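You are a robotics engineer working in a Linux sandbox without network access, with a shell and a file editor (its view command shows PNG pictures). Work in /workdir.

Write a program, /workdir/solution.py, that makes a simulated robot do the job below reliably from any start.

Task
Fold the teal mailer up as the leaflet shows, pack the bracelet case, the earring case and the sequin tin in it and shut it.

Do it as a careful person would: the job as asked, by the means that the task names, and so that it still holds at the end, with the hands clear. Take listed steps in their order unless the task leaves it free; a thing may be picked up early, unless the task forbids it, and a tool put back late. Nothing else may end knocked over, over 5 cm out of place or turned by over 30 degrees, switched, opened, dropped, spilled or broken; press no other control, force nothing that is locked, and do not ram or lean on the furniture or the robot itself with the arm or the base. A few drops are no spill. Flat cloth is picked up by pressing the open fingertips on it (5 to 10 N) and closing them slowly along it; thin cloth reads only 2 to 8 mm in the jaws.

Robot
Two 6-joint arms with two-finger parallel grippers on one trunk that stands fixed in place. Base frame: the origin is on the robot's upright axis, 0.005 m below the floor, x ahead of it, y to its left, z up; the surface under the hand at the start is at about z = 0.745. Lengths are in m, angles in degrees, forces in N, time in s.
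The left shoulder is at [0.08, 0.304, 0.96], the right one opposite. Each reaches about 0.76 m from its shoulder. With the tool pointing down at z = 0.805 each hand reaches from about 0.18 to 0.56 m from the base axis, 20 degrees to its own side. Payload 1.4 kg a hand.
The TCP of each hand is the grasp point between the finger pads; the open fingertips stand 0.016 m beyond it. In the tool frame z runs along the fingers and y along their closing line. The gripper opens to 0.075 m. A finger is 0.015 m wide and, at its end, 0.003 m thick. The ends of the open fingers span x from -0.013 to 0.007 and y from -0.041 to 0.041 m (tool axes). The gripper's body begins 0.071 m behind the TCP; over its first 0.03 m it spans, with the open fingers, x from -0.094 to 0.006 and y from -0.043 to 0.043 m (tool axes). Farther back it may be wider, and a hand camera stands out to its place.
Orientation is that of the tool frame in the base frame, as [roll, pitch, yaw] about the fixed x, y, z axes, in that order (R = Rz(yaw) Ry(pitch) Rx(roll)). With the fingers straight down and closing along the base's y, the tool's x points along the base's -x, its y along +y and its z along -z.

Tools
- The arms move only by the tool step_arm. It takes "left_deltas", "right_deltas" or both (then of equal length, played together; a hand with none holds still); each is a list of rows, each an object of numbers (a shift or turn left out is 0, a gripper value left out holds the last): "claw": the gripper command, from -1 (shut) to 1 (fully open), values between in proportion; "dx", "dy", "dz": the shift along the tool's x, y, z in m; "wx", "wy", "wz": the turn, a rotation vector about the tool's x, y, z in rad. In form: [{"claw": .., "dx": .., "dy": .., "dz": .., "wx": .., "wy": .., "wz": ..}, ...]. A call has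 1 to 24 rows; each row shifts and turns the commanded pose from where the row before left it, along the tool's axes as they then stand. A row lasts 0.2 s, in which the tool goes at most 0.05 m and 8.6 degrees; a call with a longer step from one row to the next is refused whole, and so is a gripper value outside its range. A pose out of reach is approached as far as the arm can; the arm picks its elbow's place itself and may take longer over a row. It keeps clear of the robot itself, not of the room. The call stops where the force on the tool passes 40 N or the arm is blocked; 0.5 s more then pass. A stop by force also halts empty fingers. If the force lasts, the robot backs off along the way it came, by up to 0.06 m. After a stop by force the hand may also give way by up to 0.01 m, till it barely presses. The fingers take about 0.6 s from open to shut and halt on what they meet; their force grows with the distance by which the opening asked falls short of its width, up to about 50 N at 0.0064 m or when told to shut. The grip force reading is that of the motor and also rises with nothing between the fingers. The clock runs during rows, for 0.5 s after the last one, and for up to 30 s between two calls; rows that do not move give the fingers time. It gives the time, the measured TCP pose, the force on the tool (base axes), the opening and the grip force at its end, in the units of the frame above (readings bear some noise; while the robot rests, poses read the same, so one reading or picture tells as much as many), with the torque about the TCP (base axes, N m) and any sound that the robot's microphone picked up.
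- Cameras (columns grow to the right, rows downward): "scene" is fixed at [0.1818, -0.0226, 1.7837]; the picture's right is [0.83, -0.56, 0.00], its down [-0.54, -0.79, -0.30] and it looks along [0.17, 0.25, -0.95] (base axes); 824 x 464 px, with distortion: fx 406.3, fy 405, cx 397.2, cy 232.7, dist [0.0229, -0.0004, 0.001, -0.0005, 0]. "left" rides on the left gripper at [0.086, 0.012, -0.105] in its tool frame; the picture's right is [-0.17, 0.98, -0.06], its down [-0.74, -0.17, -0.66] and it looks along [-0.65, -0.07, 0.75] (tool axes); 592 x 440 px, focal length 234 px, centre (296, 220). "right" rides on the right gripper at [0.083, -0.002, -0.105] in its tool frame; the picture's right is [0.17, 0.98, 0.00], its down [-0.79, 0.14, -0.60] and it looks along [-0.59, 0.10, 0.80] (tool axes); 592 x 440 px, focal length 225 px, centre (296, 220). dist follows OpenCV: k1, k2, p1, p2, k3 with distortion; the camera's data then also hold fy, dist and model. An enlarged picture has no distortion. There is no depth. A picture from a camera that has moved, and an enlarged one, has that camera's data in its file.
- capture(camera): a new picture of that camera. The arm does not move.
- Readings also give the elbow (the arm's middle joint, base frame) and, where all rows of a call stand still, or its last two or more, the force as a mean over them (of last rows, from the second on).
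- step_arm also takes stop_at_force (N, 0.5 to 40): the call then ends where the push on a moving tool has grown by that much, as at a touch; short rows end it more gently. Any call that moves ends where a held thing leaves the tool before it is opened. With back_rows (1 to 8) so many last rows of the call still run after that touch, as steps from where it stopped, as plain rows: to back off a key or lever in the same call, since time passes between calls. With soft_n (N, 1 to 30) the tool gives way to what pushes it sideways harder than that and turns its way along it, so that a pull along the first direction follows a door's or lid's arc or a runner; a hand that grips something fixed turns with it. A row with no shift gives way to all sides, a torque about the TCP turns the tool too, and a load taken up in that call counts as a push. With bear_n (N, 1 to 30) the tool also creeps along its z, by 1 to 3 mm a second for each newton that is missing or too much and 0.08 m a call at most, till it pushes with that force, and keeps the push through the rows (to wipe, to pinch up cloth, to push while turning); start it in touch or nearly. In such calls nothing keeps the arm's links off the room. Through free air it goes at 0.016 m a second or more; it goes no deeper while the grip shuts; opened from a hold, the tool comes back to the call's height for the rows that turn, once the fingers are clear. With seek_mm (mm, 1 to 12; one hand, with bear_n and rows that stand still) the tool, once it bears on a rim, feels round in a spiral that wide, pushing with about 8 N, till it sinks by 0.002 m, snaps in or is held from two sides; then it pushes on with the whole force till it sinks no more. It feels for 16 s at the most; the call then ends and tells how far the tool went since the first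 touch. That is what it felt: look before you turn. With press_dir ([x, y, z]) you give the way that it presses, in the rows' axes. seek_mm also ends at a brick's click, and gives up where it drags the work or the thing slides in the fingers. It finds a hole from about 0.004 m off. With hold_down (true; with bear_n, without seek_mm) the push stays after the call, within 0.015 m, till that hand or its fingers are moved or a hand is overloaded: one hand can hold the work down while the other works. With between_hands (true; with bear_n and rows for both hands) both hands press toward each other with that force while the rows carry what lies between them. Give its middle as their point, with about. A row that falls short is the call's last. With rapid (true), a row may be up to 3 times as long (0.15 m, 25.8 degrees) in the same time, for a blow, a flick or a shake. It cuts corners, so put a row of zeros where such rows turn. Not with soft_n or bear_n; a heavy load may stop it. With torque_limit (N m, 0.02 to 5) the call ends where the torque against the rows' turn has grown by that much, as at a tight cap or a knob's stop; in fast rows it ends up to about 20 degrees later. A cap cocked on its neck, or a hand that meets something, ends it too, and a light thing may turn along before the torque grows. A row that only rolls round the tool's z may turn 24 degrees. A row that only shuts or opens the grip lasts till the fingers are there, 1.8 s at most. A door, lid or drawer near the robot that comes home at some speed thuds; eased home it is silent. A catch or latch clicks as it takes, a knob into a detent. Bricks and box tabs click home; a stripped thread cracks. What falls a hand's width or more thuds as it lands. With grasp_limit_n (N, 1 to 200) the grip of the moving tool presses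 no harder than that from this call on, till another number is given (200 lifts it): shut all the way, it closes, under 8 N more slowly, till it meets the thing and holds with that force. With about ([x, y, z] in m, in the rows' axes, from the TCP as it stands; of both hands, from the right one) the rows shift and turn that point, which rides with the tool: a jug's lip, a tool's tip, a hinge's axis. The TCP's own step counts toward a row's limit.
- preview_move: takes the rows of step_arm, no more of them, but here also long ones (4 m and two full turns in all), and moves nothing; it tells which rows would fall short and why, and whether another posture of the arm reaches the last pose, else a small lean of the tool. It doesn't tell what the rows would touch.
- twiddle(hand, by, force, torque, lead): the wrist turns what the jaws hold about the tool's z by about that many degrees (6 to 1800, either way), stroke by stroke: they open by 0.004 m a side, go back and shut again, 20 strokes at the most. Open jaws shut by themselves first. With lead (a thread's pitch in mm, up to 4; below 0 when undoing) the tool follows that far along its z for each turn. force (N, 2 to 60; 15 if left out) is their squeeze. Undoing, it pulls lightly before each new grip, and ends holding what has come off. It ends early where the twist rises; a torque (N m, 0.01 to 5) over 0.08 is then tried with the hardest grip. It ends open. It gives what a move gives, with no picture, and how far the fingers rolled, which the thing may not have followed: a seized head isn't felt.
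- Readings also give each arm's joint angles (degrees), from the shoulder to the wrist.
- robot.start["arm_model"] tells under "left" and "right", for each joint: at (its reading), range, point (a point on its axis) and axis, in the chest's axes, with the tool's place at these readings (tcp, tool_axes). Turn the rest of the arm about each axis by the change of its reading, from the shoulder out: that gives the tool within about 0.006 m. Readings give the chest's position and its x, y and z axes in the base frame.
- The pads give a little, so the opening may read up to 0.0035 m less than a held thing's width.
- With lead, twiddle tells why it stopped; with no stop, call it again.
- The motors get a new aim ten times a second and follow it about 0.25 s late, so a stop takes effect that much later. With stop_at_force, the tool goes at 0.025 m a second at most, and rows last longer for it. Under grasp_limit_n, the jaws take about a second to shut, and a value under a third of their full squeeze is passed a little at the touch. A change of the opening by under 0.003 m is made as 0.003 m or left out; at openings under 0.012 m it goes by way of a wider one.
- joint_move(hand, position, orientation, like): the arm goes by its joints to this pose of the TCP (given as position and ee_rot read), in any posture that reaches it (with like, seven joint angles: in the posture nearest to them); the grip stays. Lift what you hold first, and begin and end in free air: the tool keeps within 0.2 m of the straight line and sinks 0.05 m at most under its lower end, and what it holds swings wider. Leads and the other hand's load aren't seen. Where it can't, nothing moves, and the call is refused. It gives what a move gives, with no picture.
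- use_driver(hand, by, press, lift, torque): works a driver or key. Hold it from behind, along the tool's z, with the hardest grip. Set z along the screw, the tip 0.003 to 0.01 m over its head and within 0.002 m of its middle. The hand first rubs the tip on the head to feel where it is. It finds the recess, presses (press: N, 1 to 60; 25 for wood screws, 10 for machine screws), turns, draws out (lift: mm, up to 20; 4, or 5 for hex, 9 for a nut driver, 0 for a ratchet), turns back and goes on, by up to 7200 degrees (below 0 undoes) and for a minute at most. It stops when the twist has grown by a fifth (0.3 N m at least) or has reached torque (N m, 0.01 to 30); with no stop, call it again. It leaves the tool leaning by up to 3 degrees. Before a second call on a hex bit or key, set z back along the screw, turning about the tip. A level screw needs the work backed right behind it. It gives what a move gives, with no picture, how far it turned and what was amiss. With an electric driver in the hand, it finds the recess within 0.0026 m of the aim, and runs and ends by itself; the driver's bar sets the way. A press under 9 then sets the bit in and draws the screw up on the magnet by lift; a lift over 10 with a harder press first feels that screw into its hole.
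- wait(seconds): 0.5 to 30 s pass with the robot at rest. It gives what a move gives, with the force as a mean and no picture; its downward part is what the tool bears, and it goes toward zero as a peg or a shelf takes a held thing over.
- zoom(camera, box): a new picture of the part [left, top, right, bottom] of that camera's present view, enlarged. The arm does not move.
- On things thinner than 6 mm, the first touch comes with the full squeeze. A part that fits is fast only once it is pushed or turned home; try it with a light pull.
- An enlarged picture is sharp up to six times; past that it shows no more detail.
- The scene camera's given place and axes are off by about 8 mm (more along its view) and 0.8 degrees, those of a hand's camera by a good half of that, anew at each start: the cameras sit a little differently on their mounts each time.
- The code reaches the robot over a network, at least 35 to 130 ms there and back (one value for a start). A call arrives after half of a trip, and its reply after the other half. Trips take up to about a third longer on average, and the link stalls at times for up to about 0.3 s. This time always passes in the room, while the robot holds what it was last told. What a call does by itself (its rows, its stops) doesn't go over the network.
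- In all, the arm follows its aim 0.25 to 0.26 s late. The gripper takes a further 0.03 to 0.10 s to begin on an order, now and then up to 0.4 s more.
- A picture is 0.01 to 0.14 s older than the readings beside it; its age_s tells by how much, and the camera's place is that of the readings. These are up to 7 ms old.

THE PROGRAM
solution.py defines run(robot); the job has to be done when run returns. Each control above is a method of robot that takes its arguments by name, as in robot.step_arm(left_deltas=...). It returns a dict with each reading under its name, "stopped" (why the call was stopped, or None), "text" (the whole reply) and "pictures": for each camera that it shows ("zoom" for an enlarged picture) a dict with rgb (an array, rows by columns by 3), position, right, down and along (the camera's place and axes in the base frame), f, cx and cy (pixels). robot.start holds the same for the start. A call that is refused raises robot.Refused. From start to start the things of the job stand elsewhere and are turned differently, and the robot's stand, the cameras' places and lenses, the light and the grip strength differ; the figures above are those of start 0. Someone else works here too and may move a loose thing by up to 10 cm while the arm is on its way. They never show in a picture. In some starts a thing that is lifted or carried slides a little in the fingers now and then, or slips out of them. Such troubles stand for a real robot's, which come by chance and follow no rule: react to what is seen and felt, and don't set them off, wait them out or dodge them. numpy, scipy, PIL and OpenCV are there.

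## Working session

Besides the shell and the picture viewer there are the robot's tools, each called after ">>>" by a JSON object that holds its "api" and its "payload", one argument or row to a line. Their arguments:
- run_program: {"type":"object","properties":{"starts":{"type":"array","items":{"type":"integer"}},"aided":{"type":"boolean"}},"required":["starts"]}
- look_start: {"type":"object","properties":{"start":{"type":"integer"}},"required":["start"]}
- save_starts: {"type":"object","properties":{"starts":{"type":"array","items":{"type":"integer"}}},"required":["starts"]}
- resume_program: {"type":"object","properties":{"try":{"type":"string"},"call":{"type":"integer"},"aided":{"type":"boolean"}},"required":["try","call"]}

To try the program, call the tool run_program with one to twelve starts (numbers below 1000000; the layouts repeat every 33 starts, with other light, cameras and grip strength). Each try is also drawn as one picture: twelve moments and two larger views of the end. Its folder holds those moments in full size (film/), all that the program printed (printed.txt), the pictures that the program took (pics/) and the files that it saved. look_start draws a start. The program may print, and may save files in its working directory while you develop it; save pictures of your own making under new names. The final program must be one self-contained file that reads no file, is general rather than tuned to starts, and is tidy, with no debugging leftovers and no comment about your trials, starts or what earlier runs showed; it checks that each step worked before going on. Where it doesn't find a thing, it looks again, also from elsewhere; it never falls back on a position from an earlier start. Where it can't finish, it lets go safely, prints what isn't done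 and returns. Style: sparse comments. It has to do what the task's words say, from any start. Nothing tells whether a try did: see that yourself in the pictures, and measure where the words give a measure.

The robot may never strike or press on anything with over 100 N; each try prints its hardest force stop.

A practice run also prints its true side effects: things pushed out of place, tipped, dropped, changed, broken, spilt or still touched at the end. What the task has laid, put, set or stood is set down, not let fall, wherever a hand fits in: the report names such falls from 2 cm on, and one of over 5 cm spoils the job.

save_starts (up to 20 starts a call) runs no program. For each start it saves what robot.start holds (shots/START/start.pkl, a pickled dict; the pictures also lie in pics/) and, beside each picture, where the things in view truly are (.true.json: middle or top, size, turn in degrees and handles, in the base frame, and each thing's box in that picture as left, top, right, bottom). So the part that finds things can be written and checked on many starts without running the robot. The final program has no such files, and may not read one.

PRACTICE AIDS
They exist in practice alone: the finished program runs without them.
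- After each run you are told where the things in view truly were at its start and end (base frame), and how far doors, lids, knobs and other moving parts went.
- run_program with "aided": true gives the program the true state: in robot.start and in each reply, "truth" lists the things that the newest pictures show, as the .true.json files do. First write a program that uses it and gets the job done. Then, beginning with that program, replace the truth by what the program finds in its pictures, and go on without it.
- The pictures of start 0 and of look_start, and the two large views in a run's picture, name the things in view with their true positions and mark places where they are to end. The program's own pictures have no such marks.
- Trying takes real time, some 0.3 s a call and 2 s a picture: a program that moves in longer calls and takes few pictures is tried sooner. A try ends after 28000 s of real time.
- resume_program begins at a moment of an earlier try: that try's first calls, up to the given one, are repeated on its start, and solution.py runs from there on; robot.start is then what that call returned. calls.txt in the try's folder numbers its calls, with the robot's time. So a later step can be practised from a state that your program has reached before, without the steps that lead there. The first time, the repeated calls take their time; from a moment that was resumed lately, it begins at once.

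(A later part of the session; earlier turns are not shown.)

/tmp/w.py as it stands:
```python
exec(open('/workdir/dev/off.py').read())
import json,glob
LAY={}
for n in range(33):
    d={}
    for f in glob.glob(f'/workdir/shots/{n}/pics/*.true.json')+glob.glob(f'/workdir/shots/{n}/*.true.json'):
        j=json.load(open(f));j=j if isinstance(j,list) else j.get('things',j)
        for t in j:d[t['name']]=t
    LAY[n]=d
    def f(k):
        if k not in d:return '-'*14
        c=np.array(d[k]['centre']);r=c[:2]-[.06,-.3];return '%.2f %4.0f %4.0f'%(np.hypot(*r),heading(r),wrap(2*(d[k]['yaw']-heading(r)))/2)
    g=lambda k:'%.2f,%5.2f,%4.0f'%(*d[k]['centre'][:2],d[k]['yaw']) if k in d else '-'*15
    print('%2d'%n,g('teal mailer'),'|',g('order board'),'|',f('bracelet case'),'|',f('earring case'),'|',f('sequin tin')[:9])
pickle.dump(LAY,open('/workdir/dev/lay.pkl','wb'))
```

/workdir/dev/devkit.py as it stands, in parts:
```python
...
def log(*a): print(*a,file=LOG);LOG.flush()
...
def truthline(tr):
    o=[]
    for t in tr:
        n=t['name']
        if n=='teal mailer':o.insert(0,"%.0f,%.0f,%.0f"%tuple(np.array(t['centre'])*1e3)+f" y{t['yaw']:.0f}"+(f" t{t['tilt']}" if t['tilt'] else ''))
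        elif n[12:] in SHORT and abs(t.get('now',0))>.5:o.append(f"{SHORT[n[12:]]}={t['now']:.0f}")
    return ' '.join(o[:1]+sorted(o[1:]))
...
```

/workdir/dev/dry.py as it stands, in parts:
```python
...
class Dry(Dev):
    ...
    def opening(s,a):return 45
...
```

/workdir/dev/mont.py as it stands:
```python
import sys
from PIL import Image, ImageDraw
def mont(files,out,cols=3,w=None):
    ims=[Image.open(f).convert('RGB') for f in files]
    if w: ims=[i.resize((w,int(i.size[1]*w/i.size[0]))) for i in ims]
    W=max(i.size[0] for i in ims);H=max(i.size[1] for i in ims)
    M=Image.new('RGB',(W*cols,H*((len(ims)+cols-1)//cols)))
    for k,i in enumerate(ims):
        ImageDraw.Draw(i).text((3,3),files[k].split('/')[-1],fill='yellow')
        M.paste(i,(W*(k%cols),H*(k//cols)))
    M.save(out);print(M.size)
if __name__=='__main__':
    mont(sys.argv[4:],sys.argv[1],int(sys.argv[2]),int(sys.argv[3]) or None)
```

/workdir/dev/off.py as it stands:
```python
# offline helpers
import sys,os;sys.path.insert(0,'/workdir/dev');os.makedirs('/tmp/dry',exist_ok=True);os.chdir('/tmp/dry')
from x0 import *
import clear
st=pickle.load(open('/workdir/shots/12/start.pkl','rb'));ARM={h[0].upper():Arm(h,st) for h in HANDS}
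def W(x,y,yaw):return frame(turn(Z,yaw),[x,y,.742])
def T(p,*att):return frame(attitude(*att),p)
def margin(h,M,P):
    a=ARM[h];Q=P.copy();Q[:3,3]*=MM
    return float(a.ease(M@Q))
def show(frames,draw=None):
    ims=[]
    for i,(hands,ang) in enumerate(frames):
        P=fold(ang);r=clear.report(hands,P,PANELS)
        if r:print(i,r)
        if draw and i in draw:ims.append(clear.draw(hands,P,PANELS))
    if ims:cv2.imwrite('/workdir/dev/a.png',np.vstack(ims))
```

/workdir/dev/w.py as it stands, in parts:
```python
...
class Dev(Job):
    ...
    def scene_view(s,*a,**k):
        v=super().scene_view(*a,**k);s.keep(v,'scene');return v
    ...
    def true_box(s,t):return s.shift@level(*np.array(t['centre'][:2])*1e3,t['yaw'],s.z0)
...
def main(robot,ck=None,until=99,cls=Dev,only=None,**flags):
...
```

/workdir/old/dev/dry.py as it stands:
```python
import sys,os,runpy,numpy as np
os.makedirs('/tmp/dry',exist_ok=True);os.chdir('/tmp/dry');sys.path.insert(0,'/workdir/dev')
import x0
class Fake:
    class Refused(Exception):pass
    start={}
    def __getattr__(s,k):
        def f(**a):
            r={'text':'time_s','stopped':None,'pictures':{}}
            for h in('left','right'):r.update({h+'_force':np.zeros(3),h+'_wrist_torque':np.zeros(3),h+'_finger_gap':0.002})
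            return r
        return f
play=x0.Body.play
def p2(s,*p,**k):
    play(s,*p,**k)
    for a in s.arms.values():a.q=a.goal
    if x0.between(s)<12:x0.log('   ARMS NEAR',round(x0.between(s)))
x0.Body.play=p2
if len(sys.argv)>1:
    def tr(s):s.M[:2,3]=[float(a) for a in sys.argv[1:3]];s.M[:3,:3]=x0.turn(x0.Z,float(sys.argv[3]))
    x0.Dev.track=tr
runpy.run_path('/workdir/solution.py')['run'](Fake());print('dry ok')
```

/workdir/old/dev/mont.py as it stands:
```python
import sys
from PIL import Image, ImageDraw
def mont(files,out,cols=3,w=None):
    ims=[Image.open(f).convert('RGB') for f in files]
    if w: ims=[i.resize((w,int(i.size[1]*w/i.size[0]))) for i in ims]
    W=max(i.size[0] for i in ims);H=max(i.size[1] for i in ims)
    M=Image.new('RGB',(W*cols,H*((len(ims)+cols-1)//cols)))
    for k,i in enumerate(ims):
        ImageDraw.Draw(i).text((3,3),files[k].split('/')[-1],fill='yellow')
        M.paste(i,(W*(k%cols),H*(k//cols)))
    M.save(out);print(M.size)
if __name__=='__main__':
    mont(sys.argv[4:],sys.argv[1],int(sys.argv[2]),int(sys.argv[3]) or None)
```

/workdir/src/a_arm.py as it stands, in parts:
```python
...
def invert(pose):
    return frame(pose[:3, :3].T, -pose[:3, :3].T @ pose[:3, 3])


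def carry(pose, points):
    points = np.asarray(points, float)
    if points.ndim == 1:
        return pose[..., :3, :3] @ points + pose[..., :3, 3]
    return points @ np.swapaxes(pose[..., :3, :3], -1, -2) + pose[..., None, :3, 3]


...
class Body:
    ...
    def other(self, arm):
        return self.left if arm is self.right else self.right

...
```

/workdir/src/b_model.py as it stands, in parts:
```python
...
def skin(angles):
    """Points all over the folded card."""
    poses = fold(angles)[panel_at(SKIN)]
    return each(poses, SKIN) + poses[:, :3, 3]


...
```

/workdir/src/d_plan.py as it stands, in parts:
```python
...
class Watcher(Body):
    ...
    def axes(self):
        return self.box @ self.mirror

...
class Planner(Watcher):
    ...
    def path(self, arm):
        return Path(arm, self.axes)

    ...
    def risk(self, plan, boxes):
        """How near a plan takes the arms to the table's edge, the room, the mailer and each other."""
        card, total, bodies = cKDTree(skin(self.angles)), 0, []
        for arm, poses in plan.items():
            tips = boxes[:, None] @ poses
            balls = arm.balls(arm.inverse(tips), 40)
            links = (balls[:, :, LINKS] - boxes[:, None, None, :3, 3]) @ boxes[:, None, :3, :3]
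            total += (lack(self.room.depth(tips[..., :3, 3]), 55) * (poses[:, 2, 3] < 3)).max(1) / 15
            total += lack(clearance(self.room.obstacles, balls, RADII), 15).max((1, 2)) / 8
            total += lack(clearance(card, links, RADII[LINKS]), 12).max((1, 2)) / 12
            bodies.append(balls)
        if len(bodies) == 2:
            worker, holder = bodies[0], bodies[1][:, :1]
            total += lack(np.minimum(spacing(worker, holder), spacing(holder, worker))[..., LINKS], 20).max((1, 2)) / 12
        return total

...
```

```bash
cd /workdir && sed -n 274,316p src/e_job.py; cat dev/w.py dev/lib.py; cat dev/dd.sh dev/win.sh; ls dev
```

```text
    def fold_side(self, side):
        """Raise a side wall and roll its inner wall over the ears till the tabs click into the floor."""
        arm = self.arms[side]
        holder = self.other(arm)
        hold = frame(attitude(180, -28), (-43, -2, 2))
        over = backed(hold, 95)

        def plan(yaw, tilt):
            self.stance = attitude(270, 0, -tilt)
            grip = self.on_inner(0, 20, 50, 46)
            return {arm: [backed(grip, 60), grip, self.on_inner(97, 7, 104, 46), moved(self.over_top(yaw, 45, 0, 15, 12), 30, 0, 30),
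                          self.over_top(yaw, 90, 90, 0), self.astride(45, 95, 7)[0], self.astride(90, 150, -6)[0]],
                    holder: [hold, over]}

        yaw, tilt = self.station(plan, [((abs(yaw) + abs(tilt - 20)) / 12, side, yaw, tilt)
                                        for yaw, tilt in product((-12, 0, 12, 24), (10, 20, 32))])
        self.stance = attitude(270, 0, -tilt)
        flat = self.angle("outer") < 30
        first = backed(self.on_inner(0, self.angle("inner"), 50, 46), 70) if flat else self.over_top(yaw, 50, 0, 0, 50)
        self.approach((arm, first, 24), (holder, over, 60))
        self.press_on(holder, hold, 22)
        if flat:
            self.raise_side(arm)
        self.flatten_top(arm, partial(self.over_top, yaw))
        self.lock_side(arm, holder)

    def raise_side(self, arm):
        inner = self.angle("inner") + self.angle("top")
        reach = np.interp(inner, [12, 28], [54, 42])
        slack = (62 - reach) * sin(50 - inner)
        around = self.on_inner(self.angle("outer"), inner, 50, reach, slack / 2 - 2)
        self.steer(self.path(arm).line(backed(around, 28), 12), within=1.5, tries=3)
        self.steer(self.path(arm).line(around, 7))
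        self.play(self.path(arm).stay(gap=slack + 2).line(self.on_inner(8, 42, 50, reach), rows=5, gap=0).stay(2),
                  grasp_limit_n=20)
        for outer in np.linspace(18, 97, 8):
            slope = np.interp(outer, [8, 40, 97], [50, 75, 104])
            self.follow(arm, [self.on_inner(outer, slope - outer, slope, reach)])
        path = self.path(arm)
        for outer in (85, 70, 55, 45):
            path.line(self.on_inner(outer, 15, outer + 15, reach), relax=True)
        self.play(path.stay(2, gap=24).back(35).shift(35, 0, 10), grasp_limit_n=200)
"""Development wrapper: logging, truth, dumps, checkpoints."""
import os,traceback
exec(open('/workdir/dev/lib.py').read())
from devkit import log,Spy,truthline
LONG={'front':'front wall','back':'back wall','lid':'lid','tuck':'tuck flap'}
for _s in SIGN:
    for k,v in {'front ear':'front ear','back ear':'back ear','outer':'outer wall','top':'wall top','inner':'inner wall','wing':'lid wing'}.items():LONG[f'{_s} {k}']=f'{_s} {v}'
from devkit import SHORT
class Dev(Job):
    TRUTH=True;DUMP=True;STOP=True
    def fresh(s):
        return {t['name']:t for r in s.seen for t in r.get('truth') or []}
    def hand_view(s,*a,**k):
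        v=super().hand_view(*a,**k);s.keep(v,a[0].name);return v
    def scene_view(s,*a,**k):
        v=super().scene_view(*a,**k);s.keep(v,'scene');return v
    def keep(s,v,name):
        s.seen.append({'truth':s.robot.last.get('truth')});p=dict(v.picture);p['rgb']=cv2.imencode('.png',p['rgb'])[1]
        s.shots.append((name,p,v.pose,v.doubt[::3],s.greys[name],s.robot_balls(0),[(a.q,s.opening(a)) for a in s.arms.values()]))
    def dump(s,kind,**k):
        if s.DUMP:pickle.dump(dict(k,shots=s.shots,truth=s.fresh(),step=s.step,side=s.side,shift=s.shift),open(f'{kind}_{s.robot.n:04d}.pkl','wb'))
    def true_box(s,t):return s.shift@level(*np.array(t['centre'][:2])*1e3,t['yaw'],s.z0)
    def survey(s):
        s.seen,s.shots=[],[];super().survey();T=s.fresh()
        if T:
            t=T['teal mailer'];s.z0=t['centre'][2]*1e3
            yaw=heading(np.subtract(T['teal mailer right wall top']['centre'],T['teal mailer left wall top']['centre']))
            s.shift=s.box@invert(level(*np.array(t['centre'][:2])*1e3,yaw,s.z0));log('  box err',s.box[:3,3]-np.array(t['centre'])*1e3,round(wrap(place_of(s.box)[2]-yaw),2),t['foot_top_z'])
        log('  box',place_of(s.box),'edge %d %.2f'%s.room.edge,'things',[n[:3] for n in s.things]);s.dump('survey',box=s.box)
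    def calibrate(s,S):
        e={a:a.eye for a in s.arms.values()};super().calibrate(S)
        E=np.array([(invert(a.tip(q))@s.box@c@invert(a.eye))[:3,3] for a,q,c in S])
        log('  cal',len(S),E.std(0),*[x for a in e for x in(a.offset,(a.eye-e[a])[:3,3])])
    def look(s,*arms):
        s.seen,s.shots=[],[];prior=(s.box,dict(s.angles),s.doubt.copy());fit=super().look(*arms);T=s.fresh();s.dump('look',prior=prior)
        o=f'  #{s.robot.n} '+(truthline(T.values()) if T else '%d,%d y%d '%tuple(place_of(s.box))+' '.join(f'{SHORT[LONG[n]]}={a:.0f}' for n,a in s.angles.items() if abs(a)>2))+f' |{fit.matched},{fit.share:.2f}'
        if 'teal mailer' in T:
            B=s.true_box(T['teal mailer']);e=place_of(invert(B)@s.box);o+=' e%.0f,%.0f,%.0f'%tuple(e)
            if s.TRUTH and (np.abs(e)>[3,3,1.5]).any():s.box=B;o+='!'
        for n in HINGES:
            t=T.get('teal mailer '+LONG[n])
            if t and 'now' in t:
                if abs(s.angles[n]-t['now'])>3.5:o+=f" {SHORT[LONG[n]]}{s.angles[n]-t['now']:+.0f}"
                if s.TRUTH:s.angles[n]=t['now']
        log(o);return fit
    def note_thing(s,name,views):
        ok=super().note_thing(name,views);t=s.robot.truth.get(name)
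        if s.step>0:
            s.shots=s.shots[-len(views):];s.dump('thing',name=name,box=s.box)
            if t and ok:
                e=place_of(invert(s.shift@level(*np.array(t['centre'][:2])*1e3,t['yaw']))@s.things[name]);p=THINGS[name][2];e[2]=(e[2]+p/2)%p-p/2;log('  thing',name,e)
        return ok
    def pack(s,name):
        super().pack(name);t=s.robot.truth.get(name)
        if t:log('  ',name,carry(invert(s.true_box(s.robot.truth['teal mailer']))@s.shift,np.array(t['centre'])*1e3),'tilt',t['tilt'])
    def report(s,staying,best,stages,arguments):
        f=lambda A:[getattr(a,'name',a) for a in A if np.ndim(a)==0]
        log('  station %.0f'%staying,s.side,f(arguments),*(['-> %.0f'%best]+[(f(g.args),place_of(g.args[-1][-1]).astype(int).tolist()) for g in stages] if stages else []))
    def station(s,plan,variants,home=HOME):
        A=super().station(plan,variants,home);P={a:placed(s.mirror,np.array(k)) for a,k in plan(*A).items()};B=s.box[None]
        c=[s.crowding(B)[0],s.strain(P,B)[0],s.risk(P,B)[0]]
        if sum(c)>10:
            card=cKDTree(carry(s.box,skin(s.angles)));W=[a.balls(a.inverse(s.box@p),40) for a,p in P.items()];o=''
            low=lambda n,x,t:f' {n}{x.min():.0f}@{[int(i) for i in np.unravel_index(x.argmin(),x.shape)]}' if x.min()<t else ''
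            for (a,p),b in zip(P.items(),W):o+=' '+a.name[0]+':'+low('ease',a.ease(s.box@p),4)+low('room',clearance(s.room.obstacles,b,RADII),10)+low('card',clearance(card,b,RADII)[:,LINKS],7)+low('edge',s.room.depth((s.box@p)[:,:3,3])+999*(p[:,2,3]>=3),48)
            if len(W)==2:o+=low('arms',np.minimum(spacing(W[0],W[1][:1]),spacing(W[1][:1],W[0]))[:,LINKS],14)
            log('    crowd,strain,risk',np.int32(c),o)
        return A
    def recover(s):
        if s.STOP:raise
        super().recover()
    def save(s):
        r=s.robot;s.robot=None;s.seen,s.shots=[],[];pickle.dump((r.n,r.truth,s.__dict__),open(f'ck{s.step:02d}.pkl','wb'));s.robot=r
def main(robot,ck=None,until=99,cls=Dev,only=None,**flags):
    for k,v in flags.items():setattr(cls,k,v)
    if ck:
        job=cls.__new__(cls);n,T,job.__dict__=pickle.load(open('/workdir/runs/'+ck,'rb'));job.robot=Spy(robot,n);job.robot.truth=T
        for a in job.arms.values():a.__class__=Arm
    else:job=cls(Spy(robot));job.step=0;job.shift=np.eye(4);job.seen,job.shots=[],[]
    t0=time.time()
    for i,(name,work,done) in list(enumerate(job.steps()))[job.step:until]:
        if only and i not in only:continue
        job.step=i;job.save();log(f'[{i}] {name} #{job.robot.n} t={job.robot.t:.0f} real={time.time()-t0:.0f}')
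        try:ok=job.attempt(name,work,done)
        except Exception as e:
            log('FAIL',repr(e),'<'.join(f'{f.name}:{f.lineno}' for f in traceback.extract_tb(e.__traceback__)[::-1][:6]));ok=False
        if not ok:log('STOPPED at',i,name);break
    else:job.step=i+1;job.save();log(f'DONE #{job.robot.n} t={job.robot.t:.0f} real={time.time()-t0:.0f}')
    return job
import sys,glob,pickle,json,time
sys.path.insert(0,'/workdir/dev')
for _f in sorted(glob.glob('/workdir/src/*.py')):exec(compile(open(_f).read(),_f,'exec'))
np.set_printoptions(suppress=True,precision=1,linewidth=220)
cd /workdir;(python3 dev/dry.py a "$1" & python3 dev/dry.py b "$2"; wait) | grep -v ^Trying
python3 - <<'P'
import re
for d in 'ab':
    t=open(f'/tmp/dry{d}/log.txt').read().replace("'","").replace(', ',',').replace('left','L').replace('right','R')
    for blk in t.split('=== ')[1:]:
        o=''
        for st in re.split(r'\n(?=\[\d+\])',blk):
            L=st.split('\n');x=[]
            for l in L[1:]:
                l=' '.join(l.split())
                if l.startswith('station'):
                    m=re.findall(r'\(\[(\w)[^\]]*\],\[([^\]]*)\]\)',l);c=int(l.split()[1])
                    if m:x.append(f'{c}>'+'>'.join(a+b for a,b in m))
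                    elif c>10:x.append(l[8:])
                elif l.startswith('travel'):
                    v=[int(k) for k in re.findall(r'-?\d+',l)]
                    if min(v)<3:x.append(f'T{l[7]}{min(v)}@{v.index(min(v))}/{len(v)-1}')
                elif l and not l.startswith(('STOP','DONE')):x.append(l.replace('crowd,strain,risk',''))
            if x or not o:o+=(L[0].split()[0] if o else L[0])+' '+' '.join(x)+' '
        print(o+'\n')
P
python3 /workdir/dev/dry.py w [12] "$1" "${2:-[]}"; sed 's/ #[0-9]* t=.*//' /tmp/dryw/log.txt | grep -B1 -E "^@| y[0-9]|FAIL" | grep -v '^--'
__pycache__
a.png
an2.py
an3.py
an4.py
an5.py
an6.py
an7.py
an8.py
b.png
cal.pkl
clear.py
col.py
d.sh
dd.sh
devkit.py
dry.py
e1.py
e2.py
e3.py
e4.py
f1.py
f2.py
f3.py
f4.py
geo.py
kin.py
last.sh
lay.pkl
lib.py
lib0.py
lib1.py
m0.png
m1.png
m2.png
mont.py
off.py
rect.png
rect.py
s_move.py
summ.py
t1.py
t2.py
t3.py
t4.py
t5.py
top.py
tr.sh
vis.py
w.py
win.sh
x0.py
x1.py
```

```bash
cd /workdir && cat dev/devkit.py dev/last.sh; cat dev/dry.py
```

```text
import pickle,numpy as np,time
np.set_printoptions(suppress=True,precision=1,linewidth=220)
LOG=open('log.txt','w');TRACE=open('trace.txt','w')
def log(*a): print(*a,file=LOG);LOG.flush()
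SHORT={'front wall':'F','back wall':'B','lid':'L','tuck flap':'T'}
for s in('left','right'):
    for k,v in {'front ear':'fe','back ear':'be','outer wall':'o','wall top':'t','inner wall':'i','lid wing':'w'}.items():SHORT[s+' '+k]=s[0].upper()+v
def truthline(tr):
    o=[]
    for t in tr:
        n=t['name']
        if n=='teal mailer':o.insert(0,"%.0f,%.0f,%.0f"%tuple(np.array(t['centre'])*1e3)+f" y{t['yaw']:.0f}"+(f" t{t['tilt']}" if t['tilt'] else ''))
        elif n[12:] in SHORT and abs(t.get('now',0))>.5:o.append(f"{SHORT[n[12:]]}={t['now']:.0f}")
    return ' '.join(o[:1]+sorted(o[1:]))
class Spy:
    """Counts calls, keeps replies and logs what is unusual."""
    def __init__(s,robot,n=0):s._r=robot;s.start=robot.start;s.Refused=robot.Refused;s.n=n;s.truth={};s.calls=[];s.t=0;s._tr(robot.start)
    def _tr(s,r):
        for t in r.get('truth') or []:s.truth[t['name']]=t
    def __getattr__(s,k):
        f=getattr(s._r,k)
        def g(**a):
            try:r=f(**a)
            except s.Refused as e:log('   REFUSED',k,str(e)[:200]);raise
            s.n+=1;s._tr(r);s.t=r.get('time_s',s.t);s.last=r
            if r.get('truth'):print(f'#{s.n}',truthline(r['truth']),file=TRACE,flush=True)
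            if k in('capture','zoom'):
                if r.get('truth'):log(f'  #{s.n}',truthline(r['truth']))
            else:
                x=[l for l in r['text'].split('\n') if not l.startswith(('time_s','left_','right_','chest','left joints allow','right joints allow','stops so far'))]
                if x:log(f'  #{s.n} !!',' | '.join(x)[:300])
            return r
        return g
#!/bin/bash
# usage: last.sh [skip pics] [count] [cols] [width]
cd /workdir; D=$(ls -d runs/*/ | tail -1); echo $D; cut -c1-220 ${D}log.txt | sed 's/ gap 0.0$//' | awk -v s="${FROM:-0}" 'NR>s'; tail -5 ${D}printed.txt; tail -1 ${D}calls.txt
if [ -n "$1" ]; then python3 dev/mont.py dev/a.png ${3:-4} ${4:-400} $(ls ${D}pics/*.png | tail -n +$(($1+1)) | head -${2:-12}); fi
import sys,os
os.makedirs(f'/tmp/dry{sys.argv[1]}',exist_ok=True);os.chdir(f'/tmp/dry{sys.argv[1]}');sys.path.insert(0,'/workdir/dev')
from w import *
LAY=pickle.load(open('/workdir/dev/lay.pkl','rb'))
EDGES={7:(245,.03),23:(268,.16),26:(175,-.08),6:(181,.01),11:(208,-.04),8:(169,-.09)}
class Fake:
    class Refused(Exception):pass
    def __init__(s,n):s.start=pickle.load(open(f'/workdir/shots/{n}/start.pkl','rb'));s.n=n
    def __getattr__(s,k):return lambda **a:dict(s.start,text='time_s',stopped=None)
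class Dry(Dev):
    DUMP=False
    def save(s):pass
    def note(s,r):
        s.reply=r;s.clicked=True
        for a in s.arms.values():a.q=a.goal
    def opening(s,a):return 45
    def note_thing(s,*a):return True
    def survey(s):
        n=s.robot._r.n;T=LAY[n];t=T['teal mailer'];s.box=level(*np.array(t['centre'][:2])*1e3,t['yaw'],t['centre'][2]*1e3)
        v=View(s.scene,camera_pose(s.scene),(10,.8),s.greys['scene'],s.robot_balls(14));f=Fit([v],s.box,s.angles,FLAT);v.pose=s.box@invert(f.box)@f.cameras[0]
        for k in THINGS:s.things[k]=level(*np.array(T[k]['centre'][:2])*1e3,T[k]['yaw'],s.box[2,3]+8)
        P=np.array([p[:3,3] for p in s.things.values()])
        Room.front_edge=staticmethod((lambda *a:EDGES[n]) if n in EDGES else FE)
        s.surveyed=True;s.room=Room([v],s.box,s.things);b=T.get('order board')
        if b:
            B=carry(level(*np.array(b['centre'][:2])*1e3,b['yaw'],s.box[2,3]),np.mgrid[-54:55:9,-148:149:8,4:5].reshape(3,-1).T);s.room.fixed=np.vstack([s.room.fixed,B]);s.room.set_out(s.things)
        log('  box',place_of(s.box))
    def look(s,*a):
        if 14<s.angles['front']<25:s.angles['front']=30
    def travel(s,arm,pose,gap=None,bulk=0):
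        s.Q=[];super().travel(arm,pose,gap,bulk);h=np.sqrt(s.hazard(arm,np.array(s.Q),cKDTree(carry(s.box,skin(s.angles))),bulk))
        if h.max()>24:log('  travel',arm.name,(32-h).astype(int))
    def play(s,path,**k):s.Q=[q for q,_,_ in path.rows];super().play(path,**k)
FE=Room.front_edge
class Win(Dry):
    def station(s,plan,variants,home=HOME):
        s.room.obstacles=cKDTree([[0,0,0]]);s.room.edge=(100,0)
        if s.step not in eval(sys.argv[3]):
            P=s.chance.normal(home,(50,80,30),(300,3));_,p,s.side,A=s.rate(plan,variants,P,home)[0];s.box=level(*p,s.box[2,3]);return A
        for p in eval(sys.argv[4]):
            c,_,s.side,A=s.rate(plan,variants,np.array([p],float),p)[0];B=level(*p,s.box[2,3]);o=f'@{p} {c:.0f} {[getattr(a,"name",a) for a in A if np.ndim(a)==0 and not callable(a)]}';W=[];card=cKDTree(carry(B,skin(s.angles)))
            for a,k in plan(*A).items():
                K=B@placed(s.mirror,np.array(k));q=a.inverse(K);m=np.c_[q-a.limits[:,0],a.limits[:,1]-q];e=a.ease(K);W.append(a.balls(q,40))
                o+=' '+a.name[0]+':'+' '.join(f'k{i}={e[i]:.0f}'+('body' if e[i]<m[i].min() else 'bsepyr'[m[i].argmin()%6]+'-+'[m[i].argmin()//6]) for i in range(len(K)) if e[i]<5)
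                x=clearance(card,W[-1],RADII)[:,LINKS];o+=f' card{x.min():.0f}@{x.min(1).argmin()},{x.min(0).argmin()}'*int(x.min()<10)
            if len(W)==2:x=np.minimum(spacing(W[0],W[1][:1]),spacing(W[1][:1],W[0]));o+=f' arms{x[:,LINKS].min():.0f}@{x[:,LINKS].min(1).argmin()} hands{x[:,HAND].min():.0f}'
            log(o)
        P=np.mgrid[320:521:20,0:321:80,home[2]//10*10-90:home[2]+91:5].reshape(3,-1).T.astype(float);B=level(*P.T,s.box[2,3]);C=np.full(len(P),99.)
        for extra,s.side,*A in variants:
            K={a:placed(s.mirror,np.array(k)) for a,k in plan(*A).items()};c=extra+s.strain(K,B);k=(c<8)&(c<C)
            if k.any():C[k]=np.minimum(C[k],c[k]+s.risk(K,B[k]))
        o=''
        for y in range(0,321,80):
            Q=P[(P[:,1]==y)&(C<8)]
            if len(Q):o+=f' y{y}: {len(Q)} x%d-%d a%d..%d |'%(*np.percentile(Q[:,0],[0,100]),*np.percentile(Q[:,2],[0,100]))
        log(o);s.box=B[C.argmin()];_,_,s.side,A=s.rate(plan,variants,P[[C.argmin()]],home)[0];return A
    def travel(s,arm,pose,gap=None,bulk=0):arm.q=arm.goal=arm.solve(pose);arm.command=arm.chain(arm.q)[0]
for n in eval(sys.argv[2]):log('=== start',n);main(Fake(n),cls=Win if sys.argv[1]=='w' else Dry)
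```

```bash
cd /workdir && sed -i 's/RADII\[LINKS\]), 12).max((1, 2)) \/ 12/RADII[LINKS]), 6).max((1, 2)) \/ 12/; s/\[..., LINKS\], 20).max((1, 2)) \/ 12/[..., LINKS], 15).max((1, 2)) \/ 12/' src/d_plan.py && cp solution.py old/exp_last.py; cat > solution.py <<'E'
import sys;sys.path.insert(0,'/workdir/dev');import w
def run(robot): w.main(robot)
E
```

```text
(no output)
```

>>> {"api": "run_program", "payload": {
  "starts": [12],
  "aided": true
}}

```text
start 12: the program ran to its end; ended at 171 s after 107 calls; force stops 0; side effects: none; picture: runs/080_start12/film.png
truly, at the start (base frame, m): teal mailer middle [0.4, 0.095, 0.742], turned -98.0 degrees; bracelet case middle [0.498, -0.207, 0.758], turned 96.0 degrees; teal mailer inside top [0.404, 0.094, 0.744], turned -98.0 degrees; earring case middle [0.388, -0.193, 0.758], turned 134.0 degrees; sequin tin middle [0.317, -0.218, 0.758], turned -92.0 degrees; teal mailer front wall middle [0.308, 0.107, 0.742], turned to 0.0 degrees (shut 90.0, open 0.0); teal mailer left front ear middle [0.326, 0.228, 0.742], turned to -0.0 degrees (shut 90.0, open 0.0); teal mailer right front ear middle [0.293, -0.014, 0.742], turned to -0.0 degrees (shut 90.0, open 0.0); teal mailer left outer wall middle [0.418, 0.223, 0.742], turned to 0.0 degrees (shut 90.0, open 0.0); teal mailer right outer wall middle [0.383, -0.034, 0.742], turned to 0.0 degrees (shut 90.0, open 0.0); teal mailer back wall middle [0.492, 0.082, 0.742], turned to -0.0 degrees (shut 90.0, open 0.0); teal mailer left wall top middle [0.422, 0.258, 0.742], turned to 0.0 degrees (shut 90.0, open 0.0); teal mailer right wall top middle [0.378, -0.069, 0.742], turned to 0.0 degrees (shut 90.0, open 0.0); teal mailer right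 inner wall middle [0.373, -0.103, 0.742], turned to 0.0 degrees (shut 90.0, open 0.0); order board middle [0.418, -0.208, 0.745], turned -89.0 degrees; teal mailer left inner wall middle [0.427, 0.292, 0.742], turned to 0.0 degrees (shut 90.0, open 0.0)
truly, at the end (base frame, m): teal mailer middle [0.435, 0.137, 0.742], turned -104.0 degrees; bracelet case middle [0.498, -0.207, 0.758], turned 96.0 degrees; teal mailer inside top [0.439, 0.136, 0.744], turned -104.0 degrees; earring case middle [0.388, -0.193, 0.758], turned 134.0 degrees; sequin tin middle [0.317, -0.218, 0.758], turned -92.0 degrees; teal mailer right inner wall middle [0.388, -0.055, 0.753], turned to 19.6 degrees (shut 90.0, open 0.0); teal mailer right wall top middle [0.396, -0.024, 0.742], turned to 0.1 degrees (shut 90.0, open 0.0); teal mailer right outer wall middle [0.404, 0.01, 0.742], turned to 0.0 degrees (shut 90.0, open 0.0); teal mailer right front ear middle [0.321, 0.039, 0.757], turned to -0.0 degrees (shut 90.0, open 0.0); teal mailer right back ear middle [0.495, -0.004, 0.742], turned to 0.0 degrees (shut 90.0, open 0.0); order board middle [0.418, -0.208, 0.745], turned -89.0 degrees; teal mailer front wall middle [0.349, 0.158, 0.758], turned to 30.1 degrees (shut 90.0, open 0.0); teal mailer back wall middle [0.525, 0.114, 0.742], turned to -0.0 degrees (shut 90.0, open 0.0); teal mailer right lid wing middle [0.589, -0.015, 0.742], turned to 0.1 degrees (shut 90.0, open 0.0); teal mailer lid middle [0.614, 0.093, 0.742], turned to 0.2 degrees (shut 90.0, open 0.0); teal mailer left outer wall middle [0.466, 0.263, 0.742], turned to -0.0 degrees (shut 90.0, open 0.0)
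truly, parts that move: teal mailer front wall turns from 90 (shut) to 0 (open) degrees: 0 at the start, 0 to 59.1 on the way, 30.1 at the end; teal mailer left front ear turns from 90 (shut) to 0 (open) degrees: -0 at the start, -0 to -0 on the way, -0 at the end; teal mailer right front ear turns from 90 (shut) to 0 (open) degrees: -0 at the start, -0 to -0 on the way, -0 at the end; teal mailer left outer wall turns from 90 (shut) to 0 (open) degrees: 0 at the start, -0.1 to 0.1 on the way, -0 at the end; teal mailer right outer wall turns from 90 (shut) to 0 (open) degrees: 0 at the start, 0 to 0 on the way, 0 at the end; teal mailer back wall turns from 90 (shut) to 0 (open) degrees: -0 at the start, -0.1 to 3.5 on the way, -0 at the end; teal mailer left wall top turns from 90 (shut) to 0 (open) degrees: 0 at the start, 0 to 9.8 on the way, 0.1 at the end; teal mailer right wall top turns from 90 (shut) to 0 (open) degrees: 0 at the start, 0 to 0.3 on the way, 0.1 at the end
Trying to start the right wall: stopped in row 15 (left hand): the held thing left the tool; the commanded pose is now the measured one.
```

```bash
cd /workdir && bash dev/last.sh
```

```text
runs/080_start12/
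[0] find the mailer #2 t=2 real=0
  #3 400,95,742 y-98
  #6 400,95,742 y-98
  #8 400,95,742 y-98
  #10 400,95,742 y-98
  #12 400,95,742 y-98
  #14 400,95,742 y-98
  #15 400,95,742 y-98
  #18 400,95,742 y-98
  #20 400,95,742 y-98
  #22 400,95,742 y-98
  #24 400,95,742 y-98
  #26 400,95,742 y-98
  #27 400,95,742 y-98
  cal 10 [0.4 0.9 0.8] [-1.2 -0.3  0.4  0.7 -2.6 -0.3] [-1.5 -3.2  2. ] [ 0.4 -0.4  0.5 -0.1  0.3 -3.1] [-0.3 -0.9  1.3]
  #29 400,95,742 y-98
  #30 400,95,742 y-98
  box err [-3.9 -1.  -0.1] 0.04 [0.741, 0.744]
  box [396.1  94.  -97.6] edge 217 0.06 things ['bra', 'ear', 'seq']
[1] start the front wall #30 t=45 real=35
  station 8 right ['left', 90, -35, 38]
  #32 400,95,742 y-98
  #33 400,95,742 y-98
  #33 400,95,742 y-98 |463,0.92 e2,-1,0
  #42 402,95,742 y-98 F=17
  #43 402,95,742 y-98 F=17
  #43 402,95,742 y-98 F=17 |440,0.86 e2,-1,0
  station 8 right ['left', 90, -35, 38]
  #45 402,95,742 y-98 F=17
  #46 402,95,742 y-98 F=17
  #46 402,95,742 y-98 F=17 |428,0.86 e2,-2,0
  #55 404,95,742 y-98 F=26
  #56 404,95,742 y-98 F=26
  #56 404,95,742 y-98 F=26 |436,0.86 e2,-0,-0
[2] start the left wall #56 t=86 real=77
  station 1 left ['left', -90, 0, 52]
  #58 404,95,742 y-98 F=26
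  #59 404,95,742 y-98 F=26
  #59 404,95,742 y-98 F=26 |408,0.87 e-1,-3,-0
  #68 404,88,742 y-97 F=26 Li=17
  #69 404,88,742 y-97 F=26 Li=17
  #69 404,88,742 y-97 F=26 Li=17 |403,0.86 e-2,-3,0
[3] start the right wall #69 t=104 real=94
  station 54 right ['right', -90, 0, 38] -> 5 (['right', 25, 0, 0], [404, 156, -97])
  #72 404,88,742 y-97 F=26 Li=17
  #73 404,88,742 y-97 F=26 Li=17
  #73 404,88,742 y-97 F=26 Li=17 |523,0.83 e-1,-1,0
  #81 442,150,742 y-98 F=29 Li=17
  #82 442,150,742 y-98 F=29 Li=17
  #82 442,150,742 y-98 F=29 Li=17 |534,0.79 e-5,-2,-0!
  station 100 right ['left', -90, 0, 52] -> 4 (['right', 45, 0, 0], [407, 139, -104])
  #84 442,150,742 y-98 F=29 Li=17
  #85 442,150,742 y-98 F=29 Li=17
  #85 442,150,742 y-98 F=29 Li=17 |543,0.81 e-2,0,-0
  #93 435,135,742 y-104 F=30 Li=17
  #94 435,135,742 y-104 F=30 Li=17
  #94 435,135,742 y-104 F=30 Li=17 |567,0.79 e-3,-2,1
  station 1 right ['left', -90, 0, 52]
  #98 435,135,742 y-104 F=30
  #99 435,135,742 y-104 F=30
  #99 435,135,742 y-104 F=30 |415,0.83 e-1,0,1
  #105 !! stopped in row 15 (left hand): the held thing left the tool; the commanded pose is now the measured one
FAIL Trouble('stopped in row 15 (left hand): the held thing left the tool; the commanded pose is now the measured one') play:369<lift_flap:106<attempt:592<attempt:595<main:84
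STOPPED at 3 start the right wall
Trying to start the right wall: stopped in row 15 (left hand): the held thing left the tool; the commanded pose is now the measured one.
107 171.0 s joint_move
```

```bash
cd /workdir && python3 - <<'E'
p='dev/devkit.py';t=open(p).read()
t=t.replace("""            if k in('capture','zoom'):
                if r.get('truth'):log(f'  #{s.n}',truthline(r['truth']))
            else:
""","""            if k not in('capture','zoom'):
""");open(p,'w').write(t)
p='dev/w.py';t=open(p).read()
t=t.replace("    TRUTH=True;DUMP=True;STOP=True\n","""    TRUTH=True;DUMP=True;STOP=True;TRACE=();CAM='zoom'
    def play(s,path,**k):
        super().play(path,**k);fn=[f.name for f in traceback.extract_stack()]
        if set(fn)&set(s.TRACE) and 'travel' not in fn:
            a=path.arm
            if s.CAM=='zoom':Job.scene_view(s,carry(s.box,skin(s.angles)))
            else:s.robot.capture(camera={'own':a.name,'other':s.other(a).name}.get(s.CAM,s.CAM))
            T={t['name']:t for t in s.robot.last['truth']};B=s.true_box(T['teal mailer']) if 'teal mailer' in T else s.box
            log(f'    ~{s.robot.n}',[f for f in fn if f not in('play','steer','follow')][-1],a.name[0],carry(invert(B@s.mirror),a.tip()[:3,3]).round().astype(int),'lag',((a.tip()-a.tip(a.goal))[:3,3]@s.axes[:3,:3]).round().astype(int),'g%.0f'%s.opening(a),truthline(T.values()))
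""");open(p,'w').write(t)
E
cat > dev/go.sh <<'E'
#!/bin/bash
echo "import sys;sys.path.insert(0,'/workdir/dev');import w
def run(robot): w.main(robot,$1)" > /workdir/solution.py
E
chmod +x dev/go.sh; dev/go.sh "ck='080_start12/ck03.pkl',until=4,TRACE=['tow']"
```

```text
(no output)
```

>>> {"api": "resume_program", "payload": {
  "try": "080_start12",
  "call": 69,
  "aided": true
}}

```text
start 12: the program ran to its end; ended at 172 s after 53 calls; force stops 0; side effects: none; picture: runs/081_start12/film.png
truly, at the start (base frame, m): teal mailer middle [0.4, 0.095, 0.742], turned -98.0 degrees; bracelet case middle [0.498, -0.207, 0.758], turned 96.0 degrees; teal mailer inside top [0.404, 0.094, 0.744], turned -98.0 degrees; earring case middle [0.388, -0.193, 0.758], turned 134.0 degrees; sequin tin middle [0.317, -0.218, 0.758], turned -92.0 degrees; teal mailer front wall middle [0.308, 0.107, 0.742], turned to 0.0 degrees (shut 90.0, open 0.0); teal mailer left front ear middle [0.326, 0.228, 0.742], turned to -0.0 degrees (shut 90.0, open 0.0); teal mailer right front ear middle [0.293, -0.014, 0.742], turned to -0.0 degrees (shut 90.0, open 0.0); teal mailer left outer wall middle [0.418, 0.223, 0.742], turned to 0.0 degrees (shut 90.0, open 0.0); teal mailer right outer wall middle [0.383, -0.034, 0.742], turned to 0.0 degrees (shut 90.0, open 0.0); teal mailer back wall middle [0.492, 0.082, 0.742], turned to -0.0 degrees (shut 90.0, open 0.0); teal mailer left wall top middle [0.422, 0.258, 0.742], turned to 0.0 degrees (shut 90.0, open 0.0); teal mailer right wall top middle [0.378, -0.069, 0.742], turned to 0.0 degrees (shut 90.0, open 0.0); teal mailer right inner wall middle [0.373, -0.103, 0.742], turned to 0.0 degrees (shut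 90.0, open 0.0); order board middle [0.418, -0.208, 0.745], turned -89.0 degrees; teal mailer left inner wall middle [0.427, 0.292, 0.742], turned to 0.0 degrees (shut 90.0, open 0.0)
truly, at the end (base frame, m): teal mailer middle [0.442, 0.132, 0.742], turned -105.0 degrees; bracelet case middle [0.498, -0.207, 0.758], turned 96.0 degrees; teal mailer inside top [0.445, 0.131, 0.744], turned -105.0 degrees; earring case middle [0.388, -0.193, 0.758], turned 134.0 degrees; sequin tin middle [0.317, -0.218, 0.758], turned -92.0 degrees; teal mailer right inner wall middle [0.391, -0.059, 0.752], turned to 19.3 degrees (shut 90.0, open 0.0); teal mailer right wall top middle [0.4, -0.028, 0.742], turned to 0.1 degrees (shut 90.0, open 0.0); teal mailer right outer wall middle [0.409, 0.006, 0.742], turned to 0.0 degrees (shut 90.0, open 0.0); teal mailer right front ear middle [0.326, 0.036, 0.757], turned to -0.1 degrees (shut 90.0, open 0.0); teal mailer right back ear middle [0.499, -0.01, 0.742], turned to 0.7 degrees (shut 90.0, open 0.0); order board middle [0.418, -0.208, 0.745], turned -89.0 degrees; teal mailer front wall middle [0.356, 0.154, 0.757], turned to 29.2 degrees (shut 90.0, open 0.0); teal mailer right lid wing middle [0.593, -0.022, 0.742], turned to 0.9 degrees (shut 90.0, open 0.0); teal mailer back wall middle [0.532, 0.108, 0.742], turned to -0.0 degrees (shut 90.0, open 0.0); teal mailer lid middle [0.62, 0.085, 0.742], turned to 0.0 degrees (shut 90.0, open 0.0); teal mailer left outer wall middle [0.475, 0.257, 0.742], turned to 0.3 degrees (shut 90.0, open 0.0)
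truly, parts that move: teal mailer front wall turns from 90 (shut) to 0 (open) degrees: 0 at the start, 0 to 59.1 on the way, 29.2 at the end; teal mailer left front ear turns from 90 (shut) to 0 (open) degrees: -0 at the start, -0 to -0 on the way, -0 at the end; teal mailer right front ear turns from 90 (shut) to 0 (open) degrees: -0 at the start, -0.1 to -0 on the way, -0.1 at the end; teal mailer left outer wall turns from 90 (shut) to 0 (open) degrees: 0 at the start, -0.1 to 0.4 on the way, 0.3 at the end; teal mailer right outer wall turns from 90 (shut) to 0 (open) degrees: 0 at the start, -0.1 to 0.2 on the way, 0 at the end; teal mailer back wall turns from 90 (shut) to 0 (open) degrees: -0 at the start, -0.1 to 4.1 on the way, -0 at the end; teal mailer left wall top turns from 90 (shut) to 0 (open) degrees: 0 at the start, 0 to 9.8 on the way, 0 at the end; teal mailer right wall top turns from 90 (shut) to 0 (open) degrees: 0 at the start, 0 to 8.7 on the way, 0.1 at the end
Trying to start the right wall: stopped in row 1 (left hand): the held thing left the tool; the commanded pose is now the measured one.
```

```bash
cd /workdir && bash dev/last.sh 0 12
```

```text
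runs/081_start12/
[3] start the right wall #69 t=0 real=0
  station 54 right ['right', -90, 0, 38] -> 5 (['right', 25, 0, 0], [404, 156, -97])
  #73 404,88,742 y-97 F=26 Li=17 |522,0.83 e-1,0,0
    ~75 take_front r [  26 -120   46] lag [ 1  0 -1] g32 404,88,742 y-97 F=26 Li=17
    ~77 take_front r [  26 -119   46] lag [ 2  0 -1] g32 404,88,742 y-97 F=26 Li=17
    ~79 take_front r [  24 -103   18] lag [-1  0  1] g32 404,88,742 y-97 F=26 Li=17
    ~81 take_front r [ 24 -83  43] lag [-3  5  7] g3 412,89,744 y-97 t2 B=2 F=57
    ~83 tow r [ 20 -86  53] lag [1 2 8] g3 421,152,750 y-98 t5 B=4 F=53
    ~85 tow r [ 20 -86  51] lag [1 2 5] g3 421,152,749 y-98 t5 B=4 F=53
    ~87 leave_front r [  20 -133   92] lag [ 0 -3 -2] g60 439,149,742 y-98 F=29 Li=17
  #89 439,149,742 y-98 F=29 Li=17 |528,0.79 e-4,-1,0!
  station 100 right ['left', -90, 0, 52] -> 4 (['right', 45, 0, 0], [407, 139, -104])
  #92 439,149,742 y-98 F=29 Li=17 |543,0.80 e-2,0,0
    ~94 take_front r [  46 -120   45] lag [ 3 -2 -3] g32 439,149,742 y-98 F=29 Li=17
    ~96 take_front r [  46 -118   44] lag [ 3  0 -4] g32 439,149,742 y-98 F=29 Li=17
    ~98 take_front r [  42 -102   21] lag [-1  0  3] g32 439,149,742 y-98 F=29
    ~100 take_front r [ 38 -83  46] lag [-4  4 10] g3 445,147,745 y-98 t3 B=3 F=56
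    ~102 tow r [ 38 -85  58] lag [-5  5  9] g3 425,139,754 y-105 t7 B=4 F=52 Rbe=1
    ~104 tow r [ 38 -86  56] lag [-4  3  8] g3 424,138,753 y-105 t6 B=4 F=52 Rbe=1
    ~106 leave_front r [  39 -130   97] lag [ 1  0 -2] g60 442,132,742 y-105 F=29 Li=17 Rbe=1
  #108 442,132,742 y-105 F=29 Li=17 Rbe=1 |554,0.79 e-4,-1,0!
  station 3 right ['left', -90, 0, 52]
  #113 442,132,742 y-105 F=29 Rbe=1 Rw=1 |419,0.84 e1,-0,0
  #120 !! stopped in row 1 (left hand): the held thing left the tool; the commanded pose is now the measured one
FAIL Trouble('stopped in row 1 (left hand): the held thing left the tool; the commanded pose is now the measured one') play:369<play:12<lift_flap:107<attempt:592<attempt:595<main:92
STOPPED at 3 start the right wall
Trying to start the right wall: stopped in row 1 (left hand): the held thing left the tool; the commanded pose is now the measured one.
122 172.3 s joint_move
(1600, 891)
```

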